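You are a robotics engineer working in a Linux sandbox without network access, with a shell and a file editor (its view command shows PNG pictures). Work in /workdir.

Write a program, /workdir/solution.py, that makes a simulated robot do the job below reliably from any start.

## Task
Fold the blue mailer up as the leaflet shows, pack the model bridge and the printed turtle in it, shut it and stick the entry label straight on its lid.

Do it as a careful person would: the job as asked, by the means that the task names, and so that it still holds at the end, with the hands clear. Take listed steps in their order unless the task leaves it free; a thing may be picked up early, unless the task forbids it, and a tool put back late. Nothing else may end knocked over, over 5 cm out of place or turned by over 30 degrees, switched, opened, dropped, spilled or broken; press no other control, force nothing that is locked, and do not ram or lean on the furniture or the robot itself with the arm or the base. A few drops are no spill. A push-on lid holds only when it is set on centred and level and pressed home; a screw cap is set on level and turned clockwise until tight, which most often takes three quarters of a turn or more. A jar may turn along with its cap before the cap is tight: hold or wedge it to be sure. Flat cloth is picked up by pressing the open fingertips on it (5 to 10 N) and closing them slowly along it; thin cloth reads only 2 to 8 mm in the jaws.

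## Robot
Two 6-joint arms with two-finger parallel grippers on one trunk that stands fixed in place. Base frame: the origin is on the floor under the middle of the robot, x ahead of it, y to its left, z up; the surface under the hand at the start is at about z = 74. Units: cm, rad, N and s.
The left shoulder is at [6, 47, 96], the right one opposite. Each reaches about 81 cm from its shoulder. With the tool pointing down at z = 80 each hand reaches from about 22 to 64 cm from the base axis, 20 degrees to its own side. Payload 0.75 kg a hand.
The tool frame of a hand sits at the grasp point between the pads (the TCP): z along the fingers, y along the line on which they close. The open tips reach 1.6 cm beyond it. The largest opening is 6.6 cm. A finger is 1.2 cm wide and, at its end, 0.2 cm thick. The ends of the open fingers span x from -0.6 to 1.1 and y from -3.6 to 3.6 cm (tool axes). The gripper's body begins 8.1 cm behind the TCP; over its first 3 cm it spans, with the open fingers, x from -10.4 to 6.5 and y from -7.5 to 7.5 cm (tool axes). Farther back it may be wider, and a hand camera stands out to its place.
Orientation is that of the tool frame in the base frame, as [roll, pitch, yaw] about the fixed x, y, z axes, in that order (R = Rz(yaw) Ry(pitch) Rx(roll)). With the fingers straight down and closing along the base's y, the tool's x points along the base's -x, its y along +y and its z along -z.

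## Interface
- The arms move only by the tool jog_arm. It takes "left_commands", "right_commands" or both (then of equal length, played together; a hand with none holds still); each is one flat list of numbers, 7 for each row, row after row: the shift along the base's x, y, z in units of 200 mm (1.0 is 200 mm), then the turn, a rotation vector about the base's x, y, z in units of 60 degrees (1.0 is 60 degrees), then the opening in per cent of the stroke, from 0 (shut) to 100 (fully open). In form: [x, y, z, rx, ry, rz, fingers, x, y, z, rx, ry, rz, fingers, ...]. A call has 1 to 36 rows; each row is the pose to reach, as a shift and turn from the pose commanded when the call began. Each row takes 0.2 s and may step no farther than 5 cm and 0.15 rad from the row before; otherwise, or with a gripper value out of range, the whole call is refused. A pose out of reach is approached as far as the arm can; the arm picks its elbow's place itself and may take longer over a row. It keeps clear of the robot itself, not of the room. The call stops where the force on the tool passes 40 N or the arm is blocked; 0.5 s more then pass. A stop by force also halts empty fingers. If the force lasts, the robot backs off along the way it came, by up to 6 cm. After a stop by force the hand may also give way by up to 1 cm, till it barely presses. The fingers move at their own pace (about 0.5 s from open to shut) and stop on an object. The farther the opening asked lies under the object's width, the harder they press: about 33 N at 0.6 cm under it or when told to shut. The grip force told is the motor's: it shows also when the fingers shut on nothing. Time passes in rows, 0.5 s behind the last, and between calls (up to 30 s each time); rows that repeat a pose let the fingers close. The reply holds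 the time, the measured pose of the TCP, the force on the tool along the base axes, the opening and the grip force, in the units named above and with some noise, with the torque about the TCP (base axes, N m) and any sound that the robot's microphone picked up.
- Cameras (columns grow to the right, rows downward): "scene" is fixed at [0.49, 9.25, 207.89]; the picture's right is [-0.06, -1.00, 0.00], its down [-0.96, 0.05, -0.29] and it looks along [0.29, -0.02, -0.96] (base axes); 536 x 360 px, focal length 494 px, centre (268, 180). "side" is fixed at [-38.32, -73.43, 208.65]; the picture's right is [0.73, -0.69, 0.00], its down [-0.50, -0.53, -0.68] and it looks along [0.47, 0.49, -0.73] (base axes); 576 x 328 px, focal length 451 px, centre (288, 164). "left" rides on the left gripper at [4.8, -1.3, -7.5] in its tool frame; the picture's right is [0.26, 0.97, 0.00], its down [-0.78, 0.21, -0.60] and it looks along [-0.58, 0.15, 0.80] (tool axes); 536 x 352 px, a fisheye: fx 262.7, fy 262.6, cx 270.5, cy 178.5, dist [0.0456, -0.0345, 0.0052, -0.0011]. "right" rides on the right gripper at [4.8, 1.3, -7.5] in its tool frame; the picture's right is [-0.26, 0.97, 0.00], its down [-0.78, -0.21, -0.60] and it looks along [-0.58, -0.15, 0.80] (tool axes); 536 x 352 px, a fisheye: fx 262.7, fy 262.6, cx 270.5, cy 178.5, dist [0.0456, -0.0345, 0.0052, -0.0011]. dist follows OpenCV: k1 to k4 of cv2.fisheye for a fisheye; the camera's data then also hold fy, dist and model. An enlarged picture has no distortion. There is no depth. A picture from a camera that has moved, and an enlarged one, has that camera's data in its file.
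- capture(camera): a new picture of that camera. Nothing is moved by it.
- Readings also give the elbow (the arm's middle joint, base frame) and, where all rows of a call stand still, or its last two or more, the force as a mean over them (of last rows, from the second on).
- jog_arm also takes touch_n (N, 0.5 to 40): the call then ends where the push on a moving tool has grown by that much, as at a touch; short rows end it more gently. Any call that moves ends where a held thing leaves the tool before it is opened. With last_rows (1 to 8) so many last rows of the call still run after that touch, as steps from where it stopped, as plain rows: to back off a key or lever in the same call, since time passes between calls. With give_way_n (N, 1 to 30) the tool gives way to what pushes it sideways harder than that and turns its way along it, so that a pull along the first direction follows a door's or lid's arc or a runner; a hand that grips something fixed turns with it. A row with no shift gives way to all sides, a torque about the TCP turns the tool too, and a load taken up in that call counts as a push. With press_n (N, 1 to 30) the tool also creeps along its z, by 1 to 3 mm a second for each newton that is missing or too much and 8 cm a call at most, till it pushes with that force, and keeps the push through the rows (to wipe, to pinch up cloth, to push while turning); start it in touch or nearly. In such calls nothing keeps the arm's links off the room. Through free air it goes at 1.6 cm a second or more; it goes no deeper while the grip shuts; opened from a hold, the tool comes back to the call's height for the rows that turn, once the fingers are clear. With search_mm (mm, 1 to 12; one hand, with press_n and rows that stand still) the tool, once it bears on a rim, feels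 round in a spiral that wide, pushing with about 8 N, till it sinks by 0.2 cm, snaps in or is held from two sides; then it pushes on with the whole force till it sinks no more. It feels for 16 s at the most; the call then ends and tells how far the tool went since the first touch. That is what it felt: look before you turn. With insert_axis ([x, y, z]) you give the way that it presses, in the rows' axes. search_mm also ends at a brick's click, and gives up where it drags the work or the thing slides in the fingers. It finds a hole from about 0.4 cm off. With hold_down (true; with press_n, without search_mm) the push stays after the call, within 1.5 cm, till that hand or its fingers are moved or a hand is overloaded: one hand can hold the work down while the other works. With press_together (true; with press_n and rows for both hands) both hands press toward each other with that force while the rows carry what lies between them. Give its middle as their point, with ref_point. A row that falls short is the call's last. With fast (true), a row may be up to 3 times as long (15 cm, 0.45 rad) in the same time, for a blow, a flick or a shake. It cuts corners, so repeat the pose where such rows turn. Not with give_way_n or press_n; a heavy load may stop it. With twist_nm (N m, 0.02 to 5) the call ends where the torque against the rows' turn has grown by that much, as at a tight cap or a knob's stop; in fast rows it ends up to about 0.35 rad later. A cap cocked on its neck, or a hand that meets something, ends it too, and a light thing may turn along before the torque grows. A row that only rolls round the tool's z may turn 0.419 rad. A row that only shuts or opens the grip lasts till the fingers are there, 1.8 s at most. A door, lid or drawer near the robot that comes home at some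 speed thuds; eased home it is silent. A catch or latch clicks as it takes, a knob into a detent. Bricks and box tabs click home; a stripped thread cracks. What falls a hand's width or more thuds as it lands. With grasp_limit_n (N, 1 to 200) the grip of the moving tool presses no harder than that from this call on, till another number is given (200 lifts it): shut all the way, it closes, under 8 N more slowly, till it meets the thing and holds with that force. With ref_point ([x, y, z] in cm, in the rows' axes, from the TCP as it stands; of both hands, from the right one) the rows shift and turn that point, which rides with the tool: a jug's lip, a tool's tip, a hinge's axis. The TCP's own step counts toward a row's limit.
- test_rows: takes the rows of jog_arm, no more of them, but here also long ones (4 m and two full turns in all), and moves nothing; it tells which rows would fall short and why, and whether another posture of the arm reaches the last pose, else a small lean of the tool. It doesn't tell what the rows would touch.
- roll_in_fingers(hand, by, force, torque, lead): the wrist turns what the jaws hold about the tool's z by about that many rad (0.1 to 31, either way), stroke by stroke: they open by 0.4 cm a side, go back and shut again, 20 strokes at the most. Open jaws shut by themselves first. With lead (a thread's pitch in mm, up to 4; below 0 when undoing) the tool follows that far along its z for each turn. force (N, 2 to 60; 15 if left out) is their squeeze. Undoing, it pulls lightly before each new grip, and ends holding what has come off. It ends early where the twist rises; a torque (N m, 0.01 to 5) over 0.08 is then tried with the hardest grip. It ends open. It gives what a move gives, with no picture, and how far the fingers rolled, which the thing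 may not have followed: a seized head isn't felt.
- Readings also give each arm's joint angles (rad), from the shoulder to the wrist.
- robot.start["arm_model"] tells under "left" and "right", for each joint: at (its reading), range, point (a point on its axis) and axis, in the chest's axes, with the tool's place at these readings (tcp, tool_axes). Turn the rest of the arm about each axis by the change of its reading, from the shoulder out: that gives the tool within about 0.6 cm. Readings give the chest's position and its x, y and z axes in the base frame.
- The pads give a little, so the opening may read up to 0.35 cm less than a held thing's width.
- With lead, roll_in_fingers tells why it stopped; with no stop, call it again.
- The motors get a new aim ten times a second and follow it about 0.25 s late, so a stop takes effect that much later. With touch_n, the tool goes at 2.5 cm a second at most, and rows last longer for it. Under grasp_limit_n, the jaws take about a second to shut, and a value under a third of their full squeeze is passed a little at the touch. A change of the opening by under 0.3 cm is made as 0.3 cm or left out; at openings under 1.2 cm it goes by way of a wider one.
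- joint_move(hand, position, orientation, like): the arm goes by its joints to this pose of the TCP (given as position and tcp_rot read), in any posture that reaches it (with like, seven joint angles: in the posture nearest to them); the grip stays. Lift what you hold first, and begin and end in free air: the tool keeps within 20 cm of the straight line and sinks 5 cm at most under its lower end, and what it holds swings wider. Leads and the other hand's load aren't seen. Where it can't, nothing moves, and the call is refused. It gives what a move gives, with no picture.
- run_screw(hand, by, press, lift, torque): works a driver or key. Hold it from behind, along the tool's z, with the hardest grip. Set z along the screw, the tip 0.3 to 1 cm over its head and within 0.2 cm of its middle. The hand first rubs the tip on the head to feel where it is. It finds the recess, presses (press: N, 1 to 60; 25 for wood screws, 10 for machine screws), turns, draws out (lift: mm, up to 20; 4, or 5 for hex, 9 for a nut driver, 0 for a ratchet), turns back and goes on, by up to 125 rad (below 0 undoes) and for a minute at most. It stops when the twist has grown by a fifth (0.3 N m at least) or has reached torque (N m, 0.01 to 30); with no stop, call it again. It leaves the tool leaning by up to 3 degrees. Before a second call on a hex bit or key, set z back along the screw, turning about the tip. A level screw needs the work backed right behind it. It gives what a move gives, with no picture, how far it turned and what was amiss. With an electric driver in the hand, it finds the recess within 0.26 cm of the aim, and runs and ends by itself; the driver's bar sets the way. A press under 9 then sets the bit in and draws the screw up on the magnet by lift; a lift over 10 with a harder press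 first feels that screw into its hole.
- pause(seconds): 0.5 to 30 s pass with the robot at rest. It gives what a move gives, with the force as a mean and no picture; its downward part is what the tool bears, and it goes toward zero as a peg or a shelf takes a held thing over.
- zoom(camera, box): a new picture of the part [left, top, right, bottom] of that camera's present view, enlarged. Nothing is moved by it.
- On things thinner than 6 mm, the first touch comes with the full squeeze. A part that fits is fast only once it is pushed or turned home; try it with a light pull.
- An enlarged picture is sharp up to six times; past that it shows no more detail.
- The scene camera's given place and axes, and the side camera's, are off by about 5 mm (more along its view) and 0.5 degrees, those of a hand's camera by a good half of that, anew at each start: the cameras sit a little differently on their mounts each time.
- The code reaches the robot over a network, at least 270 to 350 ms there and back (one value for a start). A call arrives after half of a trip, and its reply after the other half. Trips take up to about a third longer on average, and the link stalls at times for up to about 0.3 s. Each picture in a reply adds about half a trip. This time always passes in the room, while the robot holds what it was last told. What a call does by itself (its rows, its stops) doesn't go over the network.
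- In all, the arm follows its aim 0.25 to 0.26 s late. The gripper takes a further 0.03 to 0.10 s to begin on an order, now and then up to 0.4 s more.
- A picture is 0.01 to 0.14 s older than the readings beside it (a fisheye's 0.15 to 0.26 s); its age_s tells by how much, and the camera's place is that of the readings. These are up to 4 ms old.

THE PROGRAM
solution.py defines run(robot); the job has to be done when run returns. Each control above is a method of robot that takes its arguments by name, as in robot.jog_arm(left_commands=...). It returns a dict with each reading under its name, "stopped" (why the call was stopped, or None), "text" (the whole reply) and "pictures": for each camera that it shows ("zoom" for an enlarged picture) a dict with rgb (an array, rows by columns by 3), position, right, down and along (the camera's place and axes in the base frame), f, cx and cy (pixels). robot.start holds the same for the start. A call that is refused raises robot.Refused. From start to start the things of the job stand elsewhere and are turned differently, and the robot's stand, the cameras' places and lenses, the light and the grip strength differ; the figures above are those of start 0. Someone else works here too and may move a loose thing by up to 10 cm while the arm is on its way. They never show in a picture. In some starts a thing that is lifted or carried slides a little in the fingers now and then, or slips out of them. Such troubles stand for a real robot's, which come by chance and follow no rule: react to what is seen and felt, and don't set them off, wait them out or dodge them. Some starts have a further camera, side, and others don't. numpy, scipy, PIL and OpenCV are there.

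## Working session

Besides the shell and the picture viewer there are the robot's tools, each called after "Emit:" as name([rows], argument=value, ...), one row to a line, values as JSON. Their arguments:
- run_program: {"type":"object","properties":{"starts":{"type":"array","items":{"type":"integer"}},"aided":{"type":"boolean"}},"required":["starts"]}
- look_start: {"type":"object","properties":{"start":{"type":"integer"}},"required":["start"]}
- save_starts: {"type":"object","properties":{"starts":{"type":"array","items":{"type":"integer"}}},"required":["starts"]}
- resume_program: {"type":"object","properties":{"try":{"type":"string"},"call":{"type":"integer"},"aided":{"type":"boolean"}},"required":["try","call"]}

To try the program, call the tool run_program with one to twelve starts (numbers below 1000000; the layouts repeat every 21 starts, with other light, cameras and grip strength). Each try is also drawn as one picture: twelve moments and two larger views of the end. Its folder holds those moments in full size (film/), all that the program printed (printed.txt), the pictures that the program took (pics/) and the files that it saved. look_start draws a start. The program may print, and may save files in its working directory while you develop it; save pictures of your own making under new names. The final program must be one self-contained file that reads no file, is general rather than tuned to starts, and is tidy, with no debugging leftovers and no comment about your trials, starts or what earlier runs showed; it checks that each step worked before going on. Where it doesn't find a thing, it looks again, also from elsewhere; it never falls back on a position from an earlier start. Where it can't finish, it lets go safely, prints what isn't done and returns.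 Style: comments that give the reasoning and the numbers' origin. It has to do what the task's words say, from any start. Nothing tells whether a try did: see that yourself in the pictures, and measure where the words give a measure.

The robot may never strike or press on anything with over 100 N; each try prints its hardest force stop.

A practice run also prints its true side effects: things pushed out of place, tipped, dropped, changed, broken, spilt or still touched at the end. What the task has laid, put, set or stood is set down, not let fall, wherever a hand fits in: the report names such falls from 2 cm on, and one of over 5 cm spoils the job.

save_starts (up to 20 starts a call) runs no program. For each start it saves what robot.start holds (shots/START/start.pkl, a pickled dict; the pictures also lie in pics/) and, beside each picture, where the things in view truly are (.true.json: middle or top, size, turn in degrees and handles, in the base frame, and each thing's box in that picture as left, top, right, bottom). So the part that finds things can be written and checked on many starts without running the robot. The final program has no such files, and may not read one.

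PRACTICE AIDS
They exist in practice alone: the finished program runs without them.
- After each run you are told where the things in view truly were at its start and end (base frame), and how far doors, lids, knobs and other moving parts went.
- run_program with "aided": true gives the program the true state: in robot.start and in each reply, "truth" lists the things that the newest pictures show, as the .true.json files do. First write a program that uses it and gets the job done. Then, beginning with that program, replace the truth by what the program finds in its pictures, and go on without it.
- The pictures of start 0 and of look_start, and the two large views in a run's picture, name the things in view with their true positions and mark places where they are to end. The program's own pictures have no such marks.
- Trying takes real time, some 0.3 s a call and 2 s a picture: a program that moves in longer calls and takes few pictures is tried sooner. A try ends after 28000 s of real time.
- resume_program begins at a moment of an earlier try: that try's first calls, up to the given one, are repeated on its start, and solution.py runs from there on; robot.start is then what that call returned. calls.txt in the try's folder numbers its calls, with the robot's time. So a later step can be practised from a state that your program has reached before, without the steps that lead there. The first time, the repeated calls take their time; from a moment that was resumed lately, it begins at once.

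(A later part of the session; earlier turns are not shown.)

```bash
cd /workdir && cat src/00_head.py src/10_motion.py
```

```text
import functools
import itertools

import cv2
import numpy as np
from scipy.optimize import least_squares
from scipy.spatial import ConvexHull
from scipy.spatial.transform import Rotation

HANDS = ("left", "right")
SIDE = {"left": -1, "right": 1}          # which end of the mailer a hand works at
OTHER = {"left": "right", "right": "left"}
TABLE_Z = 74.0
UP = np.array([0.0, 0.0, 1.0])


class Trouble(Exception):
    """A step cannot be done, or did not work."""


class OutOfReach(Trouble):
    """An arm cannot take a pose."""


# ---------------------------------------------------------------- geometry

def unit(v):
    v = np.asarray(v, float)
    return v / np.linalg.norm(v, axis=-1, keepdims=True)


def sind(a):
    return np.sin(np.radians(a))


def cosd(a):
    return np.cos(np.radians(a))


def wrap(a, period=360.0):
    return (a + period / 2) % period - period / 2


def rx(a):
    c, s = cosd(a), sind(a)
    return np.array([[1, 0, 0], [0, c, -s], [0, s, c]])


def ry(a):
    c, s = cosd(a), sind(a)
    return np.array([[c, 0, s], [0, 1, 0], [-s, 0, c]])


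def rz(a):
    c, s = cosd(a), sind(a)
    return np.array([[c, -s, 0], [s, c, 0], [0, 0, 1]])


def from_rotvec(v):
    return cv2.Rodrigues(np.asarray(v, float))[0]


def to_rotvec(R):
    return Rotation.from_matrix(R).as_rotvec()


class Frame:
    """A rigid placement: local points -> outer points."""

    def __init__(self, p=(0, 0, 0), R=None):
        self.p = np.array(p, float)
        self.R = np.eye(3) if R is None else R

    def __call__(self, points):
        return np.asarray(points, float) @ self.R.T + self.p

    def __matmul__(self, other):
        return Frame(self(other.p), self.R @ other.R)

    def inv(self):
        return Frame(-self.R.T @ self.p, self.R.T)

    @property
    def yaw(self):
        return np.degrees(np.arctan2(self.R[1, 0], self.R[0, 0]))


# ---------------------------------------------------------------- the arms

OPEN = 6.6
TIP = np.array([0.25, 0.0, 1.6])          # middle of the fingers' ends, tool frame
POINT_DOWN = np.diag([-1.0, 1.0, -1.0])


def axes(camera, tilt=0.0, bank=0.0):
    """Tool axes for fingers that point down, with the hand camera toward azimuth `camera`.

    `tilt` leans the hand toward its camera, `bank` across that, toward azimuth `camera` - 90.
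    """
    return rz(camera) @ rx(bank) @ ry(tilt) @ rz(180) @ POINT_DOWN


class Pose:
    """Where a hand is to be: the middle of its fingertips, its axes and its opening.

    With `finger`, `point` is the end of the finger that lies toward that direction.
    `force` is what the fingertips are to exert there.
    """

    def __init__(self, point, R, gap=0.0, finger=(0, 0, 0), force=(0, 0, 0)):
        self.p = np.asarray(point, float) - np.sign(R[:, 1] @ finger) * gap / 2 * R[:, 1]
        self.R = R
        self.gap = gap
        self.force = np.asarray(force, float)

    def mirrored(self):
        flip = np.array([-1, 1, 1])
        return Pose(self.p * flip, flip[:, None] * self.R * [1, -1, 1], self.gap, force=self.force * flip)

    def placed(self, frame):
        return Pose(frame(self.p), frame.R @ self.R, self.gap, force=frame.R @ self.force)

    def pushing(self, force):
        return Pose(self.p, self.R, self.gap, force=force)

    def shifted(self, by):
        return Pose(self.p + by, self.R, self.gap)

    def raised(self, by):
        return self.shifted(by * UP)

    def backed(self, by):
        return self.shifted(-by * self.R[:, 2])

    def opened(self, gap):
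        return Pose(self.p, self.R, gap)

    @property
    def tool(self):
        return Frame(self.p - self.R @ TIP, self.R)


class Arm:
    """Kinematics of one arm, with what makes it differ from its readings and commands."""

    JOINTS = [0, 1, 3, 4, 5, 6]                       # the third of the seven readings is a dummy
    TOOL = np.array([[0, 0, 1.0], [0, 1, 0], [-1, 0, 0]])   # tool axes in the last link's

    def __init__(self, hand, start):
        model = start["arm_model"][hand]
        points = np.array(model["point"]) + start["chest position"]
        self.hand = hand
        self.shoulder = points[1]
        self.upper = np.linalg.norm(points[3] - points[1])
        self.fore = np.linalg.norm(points[5] - points[3])
        self.reach = np.linalg.norm(np.array(model["tcp"]) + start["chest position"] - points[5])
        self.crook = np.arccos((points[3] - points[1])[2] / self.upper) - model["at"][1]
        turn = np.sign(model["axis"][0][2])           # the left arm's three rolls count the other way
        self.sense = np.array([turn, 1, 1, turn, 1, turn])
        self.range = np.array(model["range"])[self.JOINTS]
        self.offsets = np.zeros(6)                    # true minus read joint angles
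        self.mount = np.zeros(6)                      # the hand camera's shift (cm) and turn (rad)
        self.read(start)
        self.gap = self.read_gap
        self.laden = False
        self.goal = self.q.copy()                     # read angles that the last move aimed at
        self.push = np.zeros(3)                       # and the force that it was to exert
        self.drag = np.zeros(6)                       # side of the friction band of each joint
        # The hands start pointing straight down and hang below their command.
        self.command = Frame([*self.tool_read.p[:2], self.tool_read.p[2] + 0.65], POINT_DOWN)

    def read(self, reply):
        self.tool_read = Frame(reply[self.hand + "_position"],
                               Rotation.from_euler("xyz", reply[self.hand + "_tcp_rot"]).as_matrix())
        self.q = np.array(reply[self.hand + "_joint angles"])[self.JOINTS]
        self.read_gap = reply[self.hand + "_finger_gap"]
        self.force = np.array(reply[self.hand + "_wrist_force"])

    def links(self, q):
        """Elbow, wrist and tool axes at the joint angles q."""
        a = np.degrees(q * self.sense)
        waist = rz(a[0])
        elbow = self.shoulder + waist @ ry(a[1] + np.degrees(self.crook)) @ (self.upper * UP)
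        fore = waist @ ry(a[1] + a[2] - 90)
        return elbow, elbow + self.fore * fore[:, 0], fore @ rx(a[3]) @ ry(a[4]) @ rx(a[5]) @ self.TOOL

    def forward(self, q):
        _, wrist, R = self.links(q)
        return Frame(wrist + self.reach * R[:, 2], R)

    def place_wrist(self, wrist):
        """The first three joint angles, elbow up."""
        d = wrist - self.shoulder
        far = np.linalg.norm(d)
        if not 15 < far < self.upper + self.fore - 0.7:
            raise OutOfReach(f"the {self.hand} arm does not reach {np.round(wrist)}")
        lift = np.arccos((self.upper ** 2 + far ** 2 - self.fore ** 2) / (2 * self.upper * far))
        bend = np.arccos((far ** 2 - self.upper ** 2 - self.fore ** 2) / (2 * self.upper * self.fore))
        return np.array([np.arctan2(d[1], d[0]) * self.sense[0],
                         np.arccos(d[2] / far) - lift - self.crook, bend + self.crook])

    def inverse(self, tool):
        """Joint angles for a tool frame, with the elbow up and the wrist bent down."""
        q = self.place_wrist(tool.p - self.reach * tool.R[:, 2])
        a = np.degrees(q)
        W = (rz(a[0] * self.sense[0]) @ ry(a[1] + a[2] - 90)).T @ tool.R @ self.TOOL.T
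        wrist = [np.arctan2(W[1, 0], -W[2, 0]), np.arccos(np.clip(W[0, 0], -1, 1)), np.arctan2(W[0, 1], W[0, 2])]
        return np.r_[q, wrist * self.sense[3:]]

    def angles_for(self, pose):
        """Read joint angles at which the hand truly has this pose."""
        q = self.inverse(pose.tool) - self.offsets
        # A straight wrist is singular: its two rolls would spin.
        if q[4] < 0.1 or np.any(q < self.range[:, 0] + 0.06) or np.any(q > self.range[:, 1] - 0.06):
            raise OutOfReach(f"the {self.hand} arm's joints do not allow {np.round(pose.p)}: {np.round(q, 2)}")
        return q

    def pose_at(self, q, gap):
        tool = self.forward(q + self.offsets)
        return Pose(tool(TIP), tool.R, gap)

    @property
    def pose(self):
        """Where the hand truly is."""
        return self.pose_at(self.q, self.read_gap)

    @property
    def target(self):
        """Where the hand was last sent."""
        return self.pose_at(self.goal, self.gap)

    def load(self, q):
        """Gravity's moments (N m) on the joints, from rough link masses (kg)."""
        elbow, wrist, R = self.links(q)
        out = rz(np.degrees(q[0] * self.sense[0]))[:, 0]
        e, w, t = (elbow - self.shoulder) @ out, (wrist - elbow) @ out, R[:, 2] @ out
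        at_elbow = 0.0981 * (1.64 * w + 10.0 * t)
        return np.array([0, at_elbow + 0.0981 * 2.79 * e, at_elbow, 0, 0, 0])

    def sag(self, q):
        """How far the joints rest beyond their command (fitted: rad per N m)."""
        return self.load(q) * [0, 0.002, 0.0011, 0, 0, 0]

    def band(self, q):
        """How far friction makes each joint trail its command (fitted; it grows with load)."""
        return ([2, 2.5, 4, 3.4, 3.8, 3] + np.abs(self.load(q)) * [0, 1.2, 0.8, 0, 0, 0]) / 1000

    def give(self, q, force):
        """How far each joint's command has to lead for the fingertips to exert a force.

        The waist is by far the softest joint, so a plain push beyond a surface would
        come out askew. Measured: 3 mm/N across the arm, 0.5 along it and 0.85 downward.
        """
        if not force.any():
            return np.zeros(6)
        here = self.forward(q)(TIP)
        levers = np.array([self.forward(q + d)(TIP) - here for d in 1e-4 * np.eye(6)]) / 1e-2
        return levers @ force * [0.0125, 0.0029, 0.0033, 0.016, 0.003, 0]

    def between(self, q0, pose, step, swing, least=1):
        """Joint angles, one set a row, that take the fingertips straight to a pose.

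        With `swing` the wrist joints go evenly to their new angles, which keeps a large
        turn off the straight wrist and the roll's end stops; else the tool turns evenly.
        """
        first = self.pose_at(q0, pose.gap)
        q1 = self.angles_for(pose)
        turn = to_rotvec(pose.R @ first.R.T)
        spin = np.abs(q1 - q0).max() / 0.12 if swing else np.abs(q1 - q0).max() / 0.3
        count = int(np.ceil(max(1, least, np.linalg.norm(pose.p - first.p) / step, np.linalg.norm(turn) / 0.09, spin)))
        path = []
        for t in np.arange(1, count + 1) / count:
            point = first.p + t * (pose.p - first.p)
            if swing:
                q = q0 + t * (q1 - q0)
                q[:3] = least_squares(lambda a: self.pose_at(np.r_[a, q[3:]], 0).p - point, q[:3], method="lm").x
            else:
                q = self.angles_for(Pose(point, from_rotvec(t * turn) @ first.R))
            if np.abs(q - (path[-1] if path else q0)).max() > 0.8:
                raise OutOfReach(f"the {self.hand} wrist would flip on the way to {np.round(pose.p)}")
            path.append(q)
        return path

    def plan(self, poses, step, swing):
        """Commands, one a row, that make up for sag and friction on the way through poses."""
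        rows = []
        q0, drag, last, before, gap = self.goal, self.drag, self.command, self.push, self.gap
        for pose in poses:
            ramp = int(np.ceil(np.linalg.norm(pose.force - before) / 5))
            if pose.force.any():
                path = self.between(q0, pose, step, swing, ramp)
                ramp = len(path)
            else:                                     # stop pushing before leaving, or the work is dragged
                path = [q0] * ramp + self.between(q0, pose, step, swing)
            for i, q in enumerate(path, 1):
                push = pose.force if i >= ramp else before + (pose.force - before) * i / ramp
                # A joint that moves by 2 mrad has to be pulled from the far edge of its band.
                drag = np.clip(drag + (q - q0) / 0.001, -1, 1)
                command = self.forward(q - self.sag(q) + drag * self.band(q) + self.give(q, push))
                turn = to_rotvec(command.R @ last.R.T)
                parts = int(max(np.linalg.norm(turn) / 0.145, np.linalg.norm(command.p - last.p) / 4.8)) + 1
                for t in np.arange(1, parts + 1) / parts:
                    rows.append((Frame(last.p + t * (command.p - last.p), from_rotvec(t * turn) @ last.R),
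                                 gap + (pose.gap - gap) * i / len(path), q, drag, push))
                q0, last = q, command
            before, gap = pose.force, pose.gap
        return rows


class Rig:
    """The robot, moved by true poses of its fingertips."""

    def __init__(self, robot):
        self.robot = robot
        self.arms = {hand: Arm(hand, robot.start) for hand in HANDS}
        self.heard = ""

    def __getitem__(self, hand):
        return self.arms[hand]

    def take(self, reply):
        for arm in self.arms.values():
            arm.read(reply)
        self.heard += " ".join(line for line in reply["text"].split("\n")
                               if not line.startswith(("left_", "right_", "chest", "clock", "left joints", "right joints", "stops so")))

    def move(self, paths, frame=None, step=1.0, swing=False, rest=0, free=False, **options):
        """Take each named hand through its poses; `step` is cm a row.

        `free` says that the hands end in free air, where any miss is an error in the
        command that we keep track of, and is learnt from. Returns whether the move ran through.
        """
        plans = {}
        for hand, poses in paths.items():
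            poses = [poses] if isinstance(poses, Pose) else poses
            plans[hand] = self[hand].plan([p.placed(frame) if frame else p for p in poses], step, swing)
        count = max(map(len, plans.values())) + rest
        for first in range(0, count, 36):
            orders = {}
            for hand, rows in plans.items():
                arm, numbers = self[hand], []
                for i in range(first, min(first + 36, count)):
                    command, gap, q, drag, push = rows[min(i, len(rows) - 1)]
                    numbers += [*(command.p - arm.command.p) / 20,
                                *to_rotvec(command.R @ arm.command.R.T) / np.radians(60),
                                np.clip(100 * gap / OPEN, 0, 100)]
                orders[hand + "_commands"] = [float(n) for n in numbers]
                arm.command, arm.gap, arm.goal, arm.drag, arm.push = command, gap, q, drag, push
            reply = self.robot.jog_arm(**orders, **options)
            self.take(reply)
            if reply["stopped"] or "out of reach" in reply["text"]:
                for hand in HANDS if reply["stopped"] else plans:     # a stop resets both commands
                    arm = self[hand]
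                    arm.command, arm.goal = arm.forward(arm.q - arm.sag(arm.q)), arm.q.copy()
                    arm.push = np.zeros(3)
                return False
        if free:
            for hand in plans:
                arm = self[hand]
                arm.command.p += 0.5 * np.clip(arm.pose.p - arm.target.p, -1.5, 1.5)
        return True
```

```bash
cd /workdir && cat src/15_room.py src/20_mailer.py src/60_job.py src/45_label.py
```

```text
# ---------------------------------------------------------------- keeping clear

def block(x, y, z):
    return np.array(list(itertools.product(x, y, z)), float)


class Shape:
    """Convex parts, given by their corners."""

    def __init__(self, parts):
        hulls = [ConvexHull(part) for part in parts]
        planes = [np.unique(hull.equations.round(4), axis=0) for hull in hulls]
        self.firsts = np.cumsum([0] + [len(p) for p in planes[:-1]])
        self.planes = np.vstack(planes)
        edges = [hull.points[list(pair)] for hull in hulls
                 for pair in {pair for face in hull.simplices for pair in itertools.combinations(sorted(face), 2)}]
        self.points = np.vstack([np.linspace(a, b, int(np.linalg.norm(a - b) / 1.2) + 2) for a, b in edges])

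    def distance(self, points):
        heights = points @ self.planes[:, :3].T + self.planes[:, 3]
        return np.maximum.reduceat(heights, self.firsts, axis=1).min(initial=99.0)

    def gap(self, other, frame):
        """The distance to another shape, which `frame` places."""
        theirs = frame(other.points)
        near = np.all((self.points > theirs.min(0) - 3) & (self.points < theirs.max(0) + 3), axis=1)
        return min(self.distance(theirs), other.distance(frame.inv()(self.points[near])))


@functools.lru_cache(maxsize=None)
def hand_shape(hand, gap, laden=False):
    """A hand in its tool frame, from the robot's data sheet and from pictures of it."""
    y = 1.3 * SIDE[hand]
    parts = [block((-3.3, 2.8), (-7.5, 7.5), (-10.3, -7.7)),          # the fingers' rail
             block((3, 6.5), (y - 2, y + 2), (-10.5, -6.8)),          # the hand camera
             block((-11.6, -3), (-2.3, 2.3), (-13.8, -9.2)),          # the bracket opposite
             block((-3.5, 3.5), (-3.5, 3.5), (-23, -10))]             # the wrist
    if laden:                                                         # room for either toy
        parts, gap = parts + [block((-4.3, 4.8), (-2.1, 2.1), (0, 2.1))], 4
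    finger = np.r_[block((-0.35, 0.85), (0, 0.2), [1.6]), block((-3.05, 3.05), (0, 2.9), (-4.5, -7.5))]
    return Shape(parts + [(finger + (0, gap / 2, 0)) * (1, side, 1) for side in (1, -1)])


PLATFORM = block((0, 18.2), (-70, 70), (60, 80.5))    # the robot's own, on which its arms stand


def clearance(arm, q, gap, room):
    """How far a hand and its forearm are from a shape in the base frame."""
    elbow, wrist, _ = arm.links(q + arm.offsets)
    return min(room.gap(hand_shape(arm.hand, round(gap), arm.laden), arm.forward(q + arm.offsets)),
               room.distance(np.linspace(elbow, wrist, 8)) - 3.5)


class Traffic:
    """Finds free ways for the hands among the things in the room."""

    def __init__(self, rig, shapes):
        self.rig, self.shapes = rig, shapes

    def between_hands(self, places):
        tools = [self.rig[h].forward(places[h][0] + self.rig[h].offsets) for h in HANDS]
        left, right = (hand_shape(h, round(places[h][1]), self.rig[h].laden) for h in HANDS)
        return left.gap(right, tools[0].inv() @ tools[1])

    def is_free(self, places, ways):
        """Whether the hands can take these ways together: with 1.5 cm to spare, or what their ends have."""
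        tracks = {}
        for hand, poses in ways.items():
            tracks[hand] = track = [places[hand]]
            for pose in poses:
                path = self.rig[hand].between(track[-1][0], pose, 2.5, True)
                track += zip(path, np.linspace(track[-1][1], pose.gap, len(path) + 1)[1:])

        def gaps(row):
            now = {**places, **{hand: track[min(row, len(track) - 1)] for hand, track in tracks.items()}}
            return np.array([self.between_hands(now)] + [clearance(self.rig[hand], *now[hand], shape)
                                                         for hand in tracks for shape in self.shapes])

        rows = max(map(len, tracks.values()))
        needed = np.minimum(1.5, np.minimum(gaps(0), gaps(rows)) - 0.35)
        return gaps(rows)[0] > 0.3 and all(np.all(gaps(row) > needed) for row in range(1, rows - 1))

    def way(self, places, hand, goal):
        """Poses that take one hand to its goal while the other stands: straight, over the top or round outside."""
        here = self.rig[hand].pose_at(*places[hand])
        ways = [[goal]]
        for out, height in itertools.product((0, 8, 16), (3, 9, 14, 20, 26)):
            a, b = (p.raised(max(0, TABLE_Z + height - p.p[2])) for p in (here, goal))
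            aside = [p.shifted((-0.3 * out, -SIDE[hand] * out, 0)) for p in (a, b) if out]
            ways += [[a, *aside, b, goal], [here.backed(5), *aside, b, goal]]
        for way in ways:
            try:
                if self.is_free(places, {hand: way}):
                    return way
            except OutOfReach:
                continue
        raise Trouble(f"the {hand} hand finds no free way to {np.round(goal.p)}")

    def legs(self, goals):
        """Moves, one after the other, that take the hands to their goals."""
        start = {hand: (self.rig[hand].goal, self.rig[hand].gap) for hand in HANDS}
        orders = list(itertools.permutations(goals.items()))
        orders += [((OTHER[order[0][0]], parked(OTHER[order[0][0]])), *order) for order in orders]
        for order in orders:
            places, legs = dict(start), []
            try:
                for hand, goal in order:
                    legs.append({hand: self.way(places, hand, goal)})
                    places[hand] = (self.rig[hand].angles_for(goal), goal.gap)
            except Trouble as trouble:
                reason = trouble
                continue
            together = {hand: way for leg in legs for hand, way in leg.items()}
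            return [together] if len(legs) == 2 and self.is_free(start, together) else legs
        raise reason


def parked(hand):
    """High up at the hand's own side, where it hides little of the table."""
    return Pose((27, -SIDE[hand] * 50, TABLE_Z + 22), axes(180 + 30 * SIDE[hand]))


# ---------------------------------------------------------------- the mailer
# Mailer frame: u to the right, v toward the lid, z up, origin under the middle of the
# floor. All sizes were measured on enlarged pictures of the flat blank.

CARD = 0.28                               # thickness; the creases lie at half of it
HALF_U, HALF_V, WALL = 8.83, 4.65, 5.7    # floor's half sizes, height of the walls
EAR_U, EAR_END = 8.49, 12.7
TOP_U, INNER_U, INNER_END = 14.53, 15.2, 20.7
LID_V, TUCK_V, TUCK_END = 10.35, 19.3, 24.45
WING_U, WING_END = 7.73, 12.5


def both_halves(half):
    return half + [(-u, v) for u, v in half[::-1]]


def list_panels():
    """Name: parent, direction from the crease to the free end, crease's place, outline."""
    panels = {
        "floor": (None, 0, 0, both_halves([(HALF_U, -HALF_V), (HALF_U, HALF_V)])),
        "front wall": ("floor", -90, HALF_V, both_halves([(EAR_U, -LID_V), (EAR_U, -HALF_V)])),
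        "back wall": ("floor", 90, HALF_V, both_halves([(EAR_U, HALF_V), (EAR_U, LID_V)])),
        "lid": ("back wall", 90, LID_V, both_halves([(WING_U, LID_V), (WING_U, TUCK_V)])),
        "tuck flap": ("lid", 90, TUCK_V, both_halves([(7.25, TUCK_V), (7.25, 22.45), (6.98, 23.45),
                                                     (6.25, 24.18), (5.25, TUCK_END)]))}
    ear = [(EAR_U, 5.0), (EAR_END, 5.0), (EAR_END, 8.55), (10.3, 10.05), (EAR_U, 10.1)]
    for hand, s in SIDE.items():
        for name, parent, crease, outline in (
                ("front ear", "front wall", EAR_U, [(u, -v) for u, v in ear[::-1]]),
                ("back ear", "back wall", EAR_U, ear),
                ("outer wall", "floor", HALF_U, [(HALF_U, -4.75), (TOP_U, -4.75), (TOP_U, 4.75), (HALF_U, 4.75)]),
                ("wall top", hand + " outer wall", TOP_U,
                 [(TOP_U, -4.35), (INNER_U, -4.35), (INNER_U, 4.35), (TOP_U, 4.35)]),
                ("inner wall", hand + " wall top", INNER_U,
                 [(INNER_U, -4.33), (INNER_END, -4.05), (INNER_END, 4.05), (INNER_U, 4.33)]),
                ("lid wing", "lid", WING_U, [(WING_U, 10.6), (8.6, 10.8), (10, 11.6), (11.4, 12.9),
                                             (WING_END, 14.4), (WING_END, 17.0), (WING_U, 18.65)])):
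            panels[f"{hand} {name}"] = (parent, 90 - 90 * s, crease, [(s * u, v) for u, v in outline[::s]])
    return panels


PANELS = list_panels()


class Mailer:
    """Where the mailer lies and how far each crease is folded (degrees)."""

    def __init__(self, frame, folds=None):
        self.frame = frame
        self.folds = {**dict.fromkeys(PANELS, 0.0), **(folds or {})}

    def folded(self, folds):
        return Mailer(self.frame, {**self.folds, **folds})

    def panel(self, name):
        """Takes points of the flat blank to where this panel has them, in the mailer frame."""
        parent, direction, crease, _ = PANELS[name]
        if parent is None:
            return Frame()
        R = rz(direction) @ ry(-self.folds[name]) @ rz(-direction)
        pivot = rz(direction) @ (crease, 0, CARD / 2)
        return self.panel(parent) @ Frame(pivot - R @ pivot, R)

    def corners(self, name, z=CARD / 2):
        """A panel's outline in the base frame."""
        return (self.frame @ self.panel(name))([(u, v, z) for u, v in PANELS[name][3]])

    def slabs(self):
        return [np.r_[self.corners(name, 0), self.corners(name, CARD)] for name in PANELS]


# ---------------------------------------------------------------- the job

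class Bench:
    """The hands at work on the mailer, among the other things on the table."""

    def __init__(self, robot):
        self.robot = robot
        self.rig = Rig(robot)
        self.mailer = None
        self.things = {}                  # name: corners of what the hands and the mailer keep clear of
        self.table_edge = 0.0             # x of the table's near edge

    def room(self):
        return Shape([PLATFORM, *self.things.values()])

    def travel(self, goals):
        """Take hands through free air to poses in the base frame."""
        shapes = [self.room()] + ([Shape(self.mailer.slabs())] if self.mailer else [])
        for leg in Traffic(self.rig, shapes).legs(goals):
            if not self.rig.move(leg, step=2.5, swing=True, rest=1, free=True):
                raise Trouble("a hand was stopped on its way")
        for _ in range(4):
            if all(np.linalg.norm(self.rig[hand].pose.p - goal.p) < 0.4 for hand, goal in goals.items()):
                break
            self.rig.move(goals, rest=1, free=True)

    def perform(self, worker, moves):
        frame = self.mailer.frame
        if moves[0].paths(worker):
            self.travel({hand: poses[0].placed(frame) for hand, poses in moves[0].paths(worker).items()})
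        for move in moves[1:]:
            self.rig.move(move.paths(worker), frame, **move.options)

    def fits(self, worker, moves, frame, room):
        """Whether the hands reach all of a fold, clear of the room, with the mailer at `frame`."""
        for move in moves:
            for hand, poses in move.paths(worker).items():
                for pose in poses[::-2] + poses[:1]:
                    try:
                        q = self.rig[hand].angles_for(pose.placed(frame))
                    except OutOfReach:
                        return False
                    if clearance(self.rig[hand], q, pose.gap, room) < 0.8:
                        return False
        return True

    def drag(self, points, goal):
        """Press the fingertips of both hands on two points of the card and slide it to `goal`."""
        start = self.mailer.frame
        turn = wrap(goal.yaw - start.yaw)
        frames = [Frame(start.p + t * (goal.p - start.p), rz(start.yaw + t * turn))
                  for t in np.linspace(0, 1, int(abs(turn) / 10) + 2)]
        tracks = {hand: [Pose(frame((*points[hand], 0.5)), axes(-90 * SIDE[hand], 20), 1.0) for frame in frames]
                  for hand in HANDS}
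        self.travel({hand: track[0].raised(2) for hand, track in tracks.items()})
        self.rig.move({hand: [track[0], track[0].pushing(-14 * UP)] for hand, track in tracks.items()})
        pulls = {hand: [pose.pushing(6 * unit(b.p - a.p + 1e-3 * UP) - 14 * UP)
                        for a, b in zip(track, track[1:]) for pose in (a, b)] for hand, track in tracks.items()}
        self.rig.move(pulls, rest=1)
        self.rig.move({hand: track[-1].raised(2) for hand, track in tracks.items()})


    def slide(self, hand, goal):
        """Move the standing box by its front wall."""
        self.perform(OTHER[hand], grip_front_wall()[:2])
        grip = Move(FRONT_GRIP.pushing(-2 * UP)).paths(hand)[hand][0]
        self.rig.move({hand: grip.placed(goal)}, rest=2)
        self.mailer = Mailer(goal, self.mailer.folds)
        self.perform(OTHER[hand], release_front_wall())

    def pack(self, toy, width, place, lean):
        """Take a toy across its width and set it down at `place` in the box."""
        rig, arm = self.rig, self.rig["left"]
        for turn in sorted((0, 180), key=lambda turn: abs(wrap(toy.yaw + turn - 150))):
            grip = Pose((0, 0, 0.45), rz(turn) @ lean, width + 2.2)
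            try:
                arm.angles_for(grip.placed(toy))
            except OutOfReach:
                continue
            break
        take, put = grip.placed(toy), grip.placed(self.mailer.frame @ place @ Frame(CARD * UP, rz(turn)))
        self.travel({"left": take.raised(3)})
        rig.move({"left": take}, rest=1)
        rig.move({"left": take.opened(0)}, rest=4, grasp_limit_n=20)
        rig.move({"left": take.opened(0).raised(2)})
        arm.laden = True
        self.travel({"left": put.opened(0).raised(7.5)})
        arm.laden = False
        rig.move({"left": put.opened(0)}, rest=2)
        rig.move({"left": put.opened(arm.read_gap + 0.8)}, rest=2)
        rig.move({"left": put.opened(arm.gap).raised(8)}, grasp_limit_n=200)

# ---------------------------------------------------------------- the label
# Label frame: x across it, y from its free (barcode) end into the feeder, origin in its middle.

LABEL_HALF = np.array([3.0, 3.5])
LABEL_ON_LID = Frame((1.5, 0.2, 5.85))


def label_grip(side, pitch, gap=0.0, y=-2.3, z=0.0):
    """Jaws over and under the label's free end, from `side` degrees right of straight on."""
    return Pose((0, y, z), rx(-pitch) @ rz(side) @ rx(90) @ axes(0), gap)


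def take_label(side):
    """The hand is pitched just enough to keep its rail off the table."""
    pitch = np.degrees(np.arcsin(sind(12) / cosd(side)))
    grip = label_grip(side, pitch, 3)
    return [Move(grip.backed(4.5)),
            Move(grip, rest=2),
            Move(grip.opened(0), rest=4, grasp_limit_n=200),
            Move(grip.opened(0).shifted((0, -6, 2)), step=0.4)]


def lay_label(side):
    """Set the far end down and hold it there, so that the near end comes off the finger under it."""
    pitch = np.degrees(np.arcsin(sind(26) / cosd(side)))

    def held(slope):
        return label_grip(side, max(slope, pitch), 0, 3.5 - 5.8 * cosd(slope), 5.8 * sind(slope))

    def free(back):
        return Pose(held(5).p - back * V, held(5).R, 1.4, -UP)

    press = Pose((0, 2.5, 0.2), axes(-90, -4, -25))
    return [Move(held(30).raised(2)),
            Move([held(a) for a in (30, 20, 12, 5)], step=0.3, rest=2),
            Move(hold=press.raised(3), swing=True, step=2),
            Move(hold=[press, press.pushing(-10 * UP)], step=0.5),
            Move(free(0), rest=3),
            Move(free(3), step=0.4),
            Move(hold=press.raised(2))]
```

```bash
cd /workdir && cat src/40_fold.py
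```

```text
# ---------------------------------------------------------------- folding
# A fold is a list of moves in the mailer frame for a working and a holding hand. All
# poses are written for the right hand at the right end, and mirrored for the left hand.
# A crease keeps 0.57 of its fold beyond the first 10 degrees, and 0.65 if it is held
# there for a while. So what has to stand by itself is folded to about 150 degrees.

U, V = np.array([1.0, 0, 0]), np.array([0, 1.0, 0])
DWELL = 45                                # rows (9 s) in which a crease takes all the set it will


class Move:
    """Poses for the working hand, the holding hand or both, with options for Rig.move."""

    def __init__(self, work=(), hold=(), **options):
        self.work, self.hold = ([p] if isinstance(p, Pose) else list(p) for p in (work, hold))
        self.options = options

    def paths(self, worker):
        return {hand: [p if hand == "right" else p.mirrored() for p in poses]
                for hand, poses in ((worker, self.work), (OTHER[worker], self.hold)) if poses}


def outside(folds, panel, u, v):
    """A point of a panel's outer face and the face's normal, with the creases at `folds`."""
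    place = Mailer(Frame(), folds).panel(panel)
    return place((u, v, 0)), -place.R[:, 2]


def against(point, normal, R, depth, force):
    """Shut fingers that bear on a face with their flank, `depth` behind their ends."""
    half_sizes = np.array([0.6 + 0.4 * depth, 0.2 + 0.44 * depth])
    middle = point + normal * (half_sizes @ np.abs(normal @ R[:, :2]))
    return Pose(middle + depth * R[:, 2], R, force=-force * normal)


def lift_edge(crease, end, v, hold):
    """Crease a flap that lies flat, so that its edge stays about 2 cm off the table.

    No finger gets under the card. So one pushes the edge toward the crease, three times
    as hard as the crease resists, and takes it up by friction. A fresh crease resists
    most at 13 degrees, and a third less once it has given.
    """
    def edge(angle, out=0.0, push=0.0):
        turn, moment = ry(-angle), np.interp(angle, [0, 16, 26], [0, 22, 12]) * bool(push)
        return Pose(turn @ U * (end - crease + out) + (crease, v, 0.1), axes(-90, 5, -9), 3.5, U,
                    turn @ (-push, 0, moment / (end - crease)))

    return [Move(edge(0, 0.9).raised(2.2)),
            Move([edge(0, 0.9), edge(0).pushing((-2, 0, -3))], step=0.5),
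            Move([edge(0).pushing((-10, 0, -4))] + [edge(a, 0, min(10 + a / 2, 18)) for a in range(4, 43, 4)],
                 hold.pushing(hold.force - 10 * U), step=0.55, rest=DWELL // 3),
            Move([edge(30, -0.2, 8), edge(22), edge(20, 2.3)], hold)]


def lift_wing():
    hold = Pose((4, 15.7, 0.6), axes(0, 30), 2, force=-25 * UP)
    first, *rest = lift_edge(WING_U, WING_END, 15.7, hold)
    return [Move(first.work, hold.raised(2)), Move(hold=[hold.raised(0), hold], step=0.5), *rest,
            Move(hold=hold.raised(2))]


def raise_back_wall():
    """Grip the lid by its wing and swing the back wall over, with the lid leaning back.

    The lid has to be bent back to pass the holding hand, and that also keeps it out of the
    way later. First the whole blank is tipped up about the front wall, which creases that.
    """
    def grip(back=0, lid=0, tip=0, wing=None, u=8.9, gap=0.0, push=0.0):
        wing = np.interp(tip + back + lid, [0, 40, 90], [45, 30, 5]) if wing is None else wing
        place = (Frame((0, -HALF_V, 0), rx(tip)) @ Frame((0, HALF_V, 0))
                 @ Mailer(Frame(), {"back wall": back, "lid": lid, "right lid wing": wing}).panel("right lid wing"))
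        return Pose(place((u, 15.2 + 0.27 * (u - 8.9), CARD / 2)), place.R @ axes(-90, -15, -90), gap,
                    force=rx(back) @ (0, -3 * bool(push), push))

    def under(wing, u):
        return Pose(grip(wing=wing, u=u).p - 0.15 * UP, grip(wing=48).R, 3.0, U)

    front = Pose((0, -6.4, 0.5), axes(-90, 5), 3)
    floor = Pose((0, -2.6, 0.5), axes(0, 0, 12))
    return [Move(under(4, 14.2).raised(2.5), front.raised(2)),
            Move([under(4, 14.2), under(6, 11.0), under(28, 10.6), under(46, 10.6), under(46, 8.9)],
                 [front, front.pushing(-25 * UP)], step=0.7),
            Move(grip(), step=0.4, rest=3),
            Move([grip(tip=a) for a in range(5, 51, 5)], front.pushing(-32 * UP), step=1.5),
            Move([grip(tip=a) for a in range(45, 19, -5)], step=2),
            Move([grip(20, tip=10), grip(25)], [front.raised(4), floor.raised(4)], swing=True),
            Move(hold=[floor, floor.pushing(-28 * UP)], step=0.7),
            Move([grip(a, push=3) for a in range(40, 81, 10)]
                 + [grip(80, -a, push=12) for a in range(15, 91, 15)]),
            Move([grip(a, lid, push=f) for a, lid, f in ((85, -70, 9), (95, -55, 9), (110, -55, 9), (125, -65, 10),
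                                                         (140, -80, 14), (152, -92, 22), (165, -102, 24))], rest=DWELL),
            Move([grip(140, -80), grip(120, -68)]),
            Move([grip(106, -60), grip(106, -60, wing=20)]),
            Move([grip(106, -60, wing=20, gap=6)]), Move([grip(106, -60, wing=20, u=15, gap=6)]),
            Move(hold=floor.raised(3))]


def raise_front_wall():
    """Get a finger under the creased front wall and push it over as far as its ears let it.

    Both hands work at the holder's end, since it finds no room between the two walls.
    """
    def push(angle, force=0.0, reach=4.5):
        point, normal = outside({"front wall": angle}, "front wall", -6.7, -HALF_V - reach)
        R = axes(0, np.interp(angle, [20, 90], [25, 36]), np.interp(angle, [40, 90], [22, 14]))
        return Pose(point, R, 2.6, -V, -force * normal)

    hold = Pose((10, 2.2, 0.5), ry(36) @ axes(-50))
    return [Move(push(3, reach=6.5).raised(4), hold.raised(3)),
            Move(push(3, reach=6.5), [hold, hold.pushing(-28 * UP)], step=0.8),
            Move([push(8, reach=4.7)] + [push(a, min(a / 4, 4 + a / 20)) for a in range(20, 141, 10)], step=0.8, rest=DWELL),
            Move([push(a) for a in range(125, 70, -15)] + [push(70).raised(4)]),
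            Move(hold=hold.backed(4), step=2)]


FRONT_GRIP = Pose((2.5, -HALF_V, 3.4), axes(0, 42), force=-22 * UP)


def grip_front_wall():
    """The best hold on the box: it also keeps the front wall upright."""
    above = FRONT_GRIP.opened(4).shifted(-0.5 * V)
    return [Move(Pose((15, -4, 9), axes(0, 30)), above.raised(5)),
            Move(hold=[above, FRONT_GRIP.opened(0)], rest=3, grasp_limit_n=200),
            Move(hold=FRONT_GRIP)]


def release_front_wall():
    return [Move(), Move(hold=[FRONT_GRIP.opened(4), FRONT_GRIP.opened(4).raised(5)], step=1.5)]


def pinch_over(crease, inward, reach, last, rest):
    """Push a flap round an upright crease until it nearly lies on its panel.

    From 40 degrees on, the other finger stays behind that panel and backs it.
    """
    def push(angle, force=0.0):
        along, normal = cosd(angle) * U + sind(angle) * inward, sind(angle) * U - cosd(angle) * inward
        R = axes(0, np.interp(angle, [0, 120], [34, 28]))
        point = reach * along + CARD / 2 * normal + U * np.clip(2 * sind(angle), 0, 1) + R[:, 2]
        point -= 0.65 * np.clip(3 * cosd(angle), 0, 1) * inward
        return Pose(crease + point, R, (0.65 + point @ inward) * (angle > 40), inward,
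                    -force * normal * [1, angle < 90, 1])

    start = push(-20).shifted(0.6 * U)
    return [Move(start.shifted(3.5 * U)),
            Move([start] + [push(a, 4) for a in (*range(0, 121, 20), 135, 148, last)], step=0.8, rest=rest),
            Move([push(a) for a in (140, 115, 90, 70)] + [push(70).shifted((2, 0, 6))], step=1.5)]


def fold_front_ear():
    return pinch_over((EAR_U, -HALF_V, 3.1), V, 3.1, 160, DWELL // 5)


def fold_back_ear():
    """Push the back ear round, low down, so that its soft wall leans little.

    The wall's fold has bent this ear back by 40 degrees, under the lid's wing.
    """
    def push(angle, force=0.0):
        point, normal = outside({"back wall": 90, "right back ear": angle}, "right back ear", EAR_U + 3.1, 6.2)
        R = rx(np.interp(angle, [0, 145], [0, 28])) @ ry(np.interp(angle, [0, 120], [44, 5])) @ axes(-90)
        return against(point, normal, R, 0.4, force)

    behind = Pose((10.6, 10, 1.5), push(0).R)
    return [Move(behind.shifted(4.5 * U)),
            Move([behind] + [push(a, 4) for a in (*range(0, 121, 20), 135, 155)], step=0.8, rest=DWELL // 2),
            Move([push(a) for a in (140, 115, 90, 70)] + [push(70).shifted((4, 1, 3))], step=1.5)]


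def lift_side():
    return lift_edge(TOP_U, INNER_END, -2.6, FRONT_GRIP)


def side_point(outer, roll, u):
    """On the inner wall; its own crease gives way first, the wall top's only round the ears."""
    top = np.interp(roll, [0, 110, 180], [0, 15, 90])
    folds = {"right outer wall": outer, "right wall top": top, "right inner wall": roll - top}
    return outside(folds, "right inner wall", u, np.interp(roll, [40, 120], [0, 1.7]))


def raise_side():
    """Get a finger under the creased side flap and stand the outer wall up."""
    def push(outer, roll, force=0.0, u=19.4):
        point, normal = side_point(outer, roll, u)
        return Pose(point, axes(-90, 5, -np.interp(outer + roll, [60, 130], [26, 15])), 3.5, U, -force * normal)

    return [Move(push(0, 4, u=22.5).raised(3)),
            Move([push(0, 4, u=22.5), push(0, 6, u=19.8), push(0, 30, 3)] + [push(a, 38, 3) for a in range(10, 91, 10)]),
            Move([push(a, 30) for a in (75, 60, 45, 35)] + [push(35, 30).raised(6)], step=1.5)]


SIDE_GRIP = Pose((8.5, 1.7, 3.0), axes(-90, -3))


def roll_side():
    """Roll the inner wall over the ears with one finger, while the other backs the outer wall."""
    def push(outer, roll, force=0.0):
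        point, normal = side_point(outer, roll, 18.8)
        back = np.interp(roll, [30, 60, 90, 150], [12, 10.5, 9.6, 9.0]) if outer == 90 else point[0] + 5
        R = axes(-90, np.interp(roll, [120, 180], [5, -2]), -np.interp(outer + roll, [90, 150, 230, 265], [25, 12, 10, 0]))
        return Pose(point + normal * np.interp(outer + roll, [90, 140], [0.4, 0.1]), R, back - point[0], -U,
                    -force * normal * [roll < 90, 0, 1])

    return [Move(push(30, 25).raised(7)),
            Move([push(30, 25)] + [push(a, 30, 3) for a in (45, 60, 75, 90)]),
            Move([push(90, a, 5) for a in range(45, 181, 15)], step=0.5),
            Move(SIDE_GRIP, rest=4, grasp_limit_n=8)]


def lock_side():
    """Press the ridge of the rolled wall, which the other hand holds lightly, until its tab clicks."""
    ridge = Pose((-8.4, -3.2, 6.1), rz(-75) @ ry(49) @ axes(78))
    away = ridge.shifted((8, -3, 5))
    return [Move(),
            Move(hold=[away, ridge.raised(1)], swing=True, step=2, rest=2, free=True),
            Move(hold=[ridge.raised(0.4), ridge.pushing(-16 * UP), ridge.pushing(-34 * UP)], rest=4),
            Move(hold=away, step=2),
            Move([SIDE_GRIP.opened(4), SIDE_GRIP.opened(4).shifted((0, -2, 6))], grasp_limit_n=200)]


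def fold_wing(lid):
    """Push a wing round from the side, while the lid still leans back and is clear of the holding hand.

    The lid gives by some 20 degrees until the crease yields, and then comes to bear on the other finger.
    """
    crease = Frame((WING_U, HALF_V, WALL + CARD / 2), rx(lid))

    def push(angle, force=0.0):
        turn = rz(-angle)
        point = turn @ (3.7, CARD / 2, 4.2)
        return Pose(point, axes(0, 70), (0.65 - point[1]) * (angle > 50), -V,
                    turn @ V * -force * [1, angle < 90, 1]).placed(crease)

    return [Move(push(-24).shifted(3.5 * U)),
            Move([push(-24)] + [push(a, 4) for a in (*range(0, 121, 20), 135, 148, 156)], step=0.8, rest=DWELL),
            Move([push(a) for a in (140, 115, 90, 70)] + [push(70).shifted(3 * U)], step=1.5)]


def crease_tuck(lid):
    """Turn the tuck flap over in the grip; pushed, its fresh crease would hold and the lid give way."""
    def grip(tuck, gap=0.0, u=3.5):
        place = Mailer(Frame(), {"back wall": 90, "lid": lid, "tuck flap": tuck}).panel("tuck flap")
        return Pose(place((u, 20.4, CARD / 2)), place.R @ rx(-90) @ axes(180, -68), gap)

    return [Move(grip(0, 5, 9.5)),
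            Move([grip(0, 5), grip(0, 1.5), grip(0)], rest=3, grasp_limit_n=200),
            Move([grip(a) for a in range(15, 121, 15)]),
            Move([grip(90), grip(60), grip(55, 3), grip(55, 3).backed(7)])]


RIM_PRESS = Pose((8.25, -0.3, 6.3), ry(70) @ axes(-90), force=-28 * UP)


def hold_rim():
    """Press the middle of a side wall, just outside the wing's way; held at a corner, the box would turn."""
    return [Move(hold=RIM_PRESS.raised(1.2)), Move(hold=[RIM_PRESS.raised(0.3), RIM_PRESS], step=0.6)]


def shut_lid(start, u=-0.5, tilt=20):
    """Pinch the tuck flap under the lid, one finger on each, and lead it in behind the front wall.

    The flap only folds under the fingertip while the lid is being pushed shut and resists.
    It passes the wall at 106 degrees or more, but must not be folded much further,
    for its spring is what keeps the lid shut.
    """
    def fetch(lid):
        ridge = outside({"back wall": 90, "lid": lid}, "lid", u, TUCK_V)[0]
        R = rx(np.interp(lid, [-10, 25], [0, -22])) @ axes(0, tilt)
        return Pose(ridge - rx(max(lid, 0)) @ UP * np.interp(lid, [-50, 10], [2.2, 1.4]), R, OPEN, V, -3 * V)

    def pinch(lid, tuck, lean, slack=0.0):
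        folds = {"back wall": 90, "lid": lid, "tuck flap": tuck}
        on_flap = outside(folds, "tuck flap", u, TUCK_V + 4.2)[0]
        on_lid, normal = outside(folds, "lid", u, TUCK_V)
        gap = (on_lid - on_flap) @ normal / (rx(lean) @ V @ normal)
        return Pose(on_flap, rx(lean) @ axes(0, tilt), min(gap + slack, OPEN), -V, (0, np.interp(tuck, [60, 98, 120], [0, 4, 2]), -3))

    def press(v, z, lean, gap, force):
        return Pose((u, v, z), rx(lean) @ axes(0, tilt), gap, V, -force * UP)

    return [Move(fetch(start).shifted((8, 2, 5.5))),
            Move([fetch(start).shifted((0, 2, z)) for z in (5.5, 0)] + [fetch(a) for a in np.linspace(start, 30, 9)]),
            Move([pinch(30, 50, -22), pinch(37, 66, -15, 0.7), pinch(43, 82, -5, 0.7), pinch(47, 98, 5, 0.3)], step=0.5),
            Move([pinch(48, 120, 18)], step=0.4),
            Move([pinch(56, 120, 25), pinch(64, 118, 30)], step=0.5),
            Move([press(0.4, 7.9, 19, 4.9, 5), press(0.2, 7.5, 3, 5.7, 5), press(-1.5, 6.3, 0, 4.2, 8)], step=0.4),
            Move([press(-1.5, 7.6, 0, 4.2, 0), press(-3.3, 7.6, 0, 0, 0), press(-3.3, 6.1, 0, 0, 10)], rest=DWELL // 3),
            Move(hold=[RIM_PRESS.raised(0.3), RIM_PRESS.raised(1).backed(3)]),
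            Move(press(-3.3, 11, 0, 0, 0))]
```

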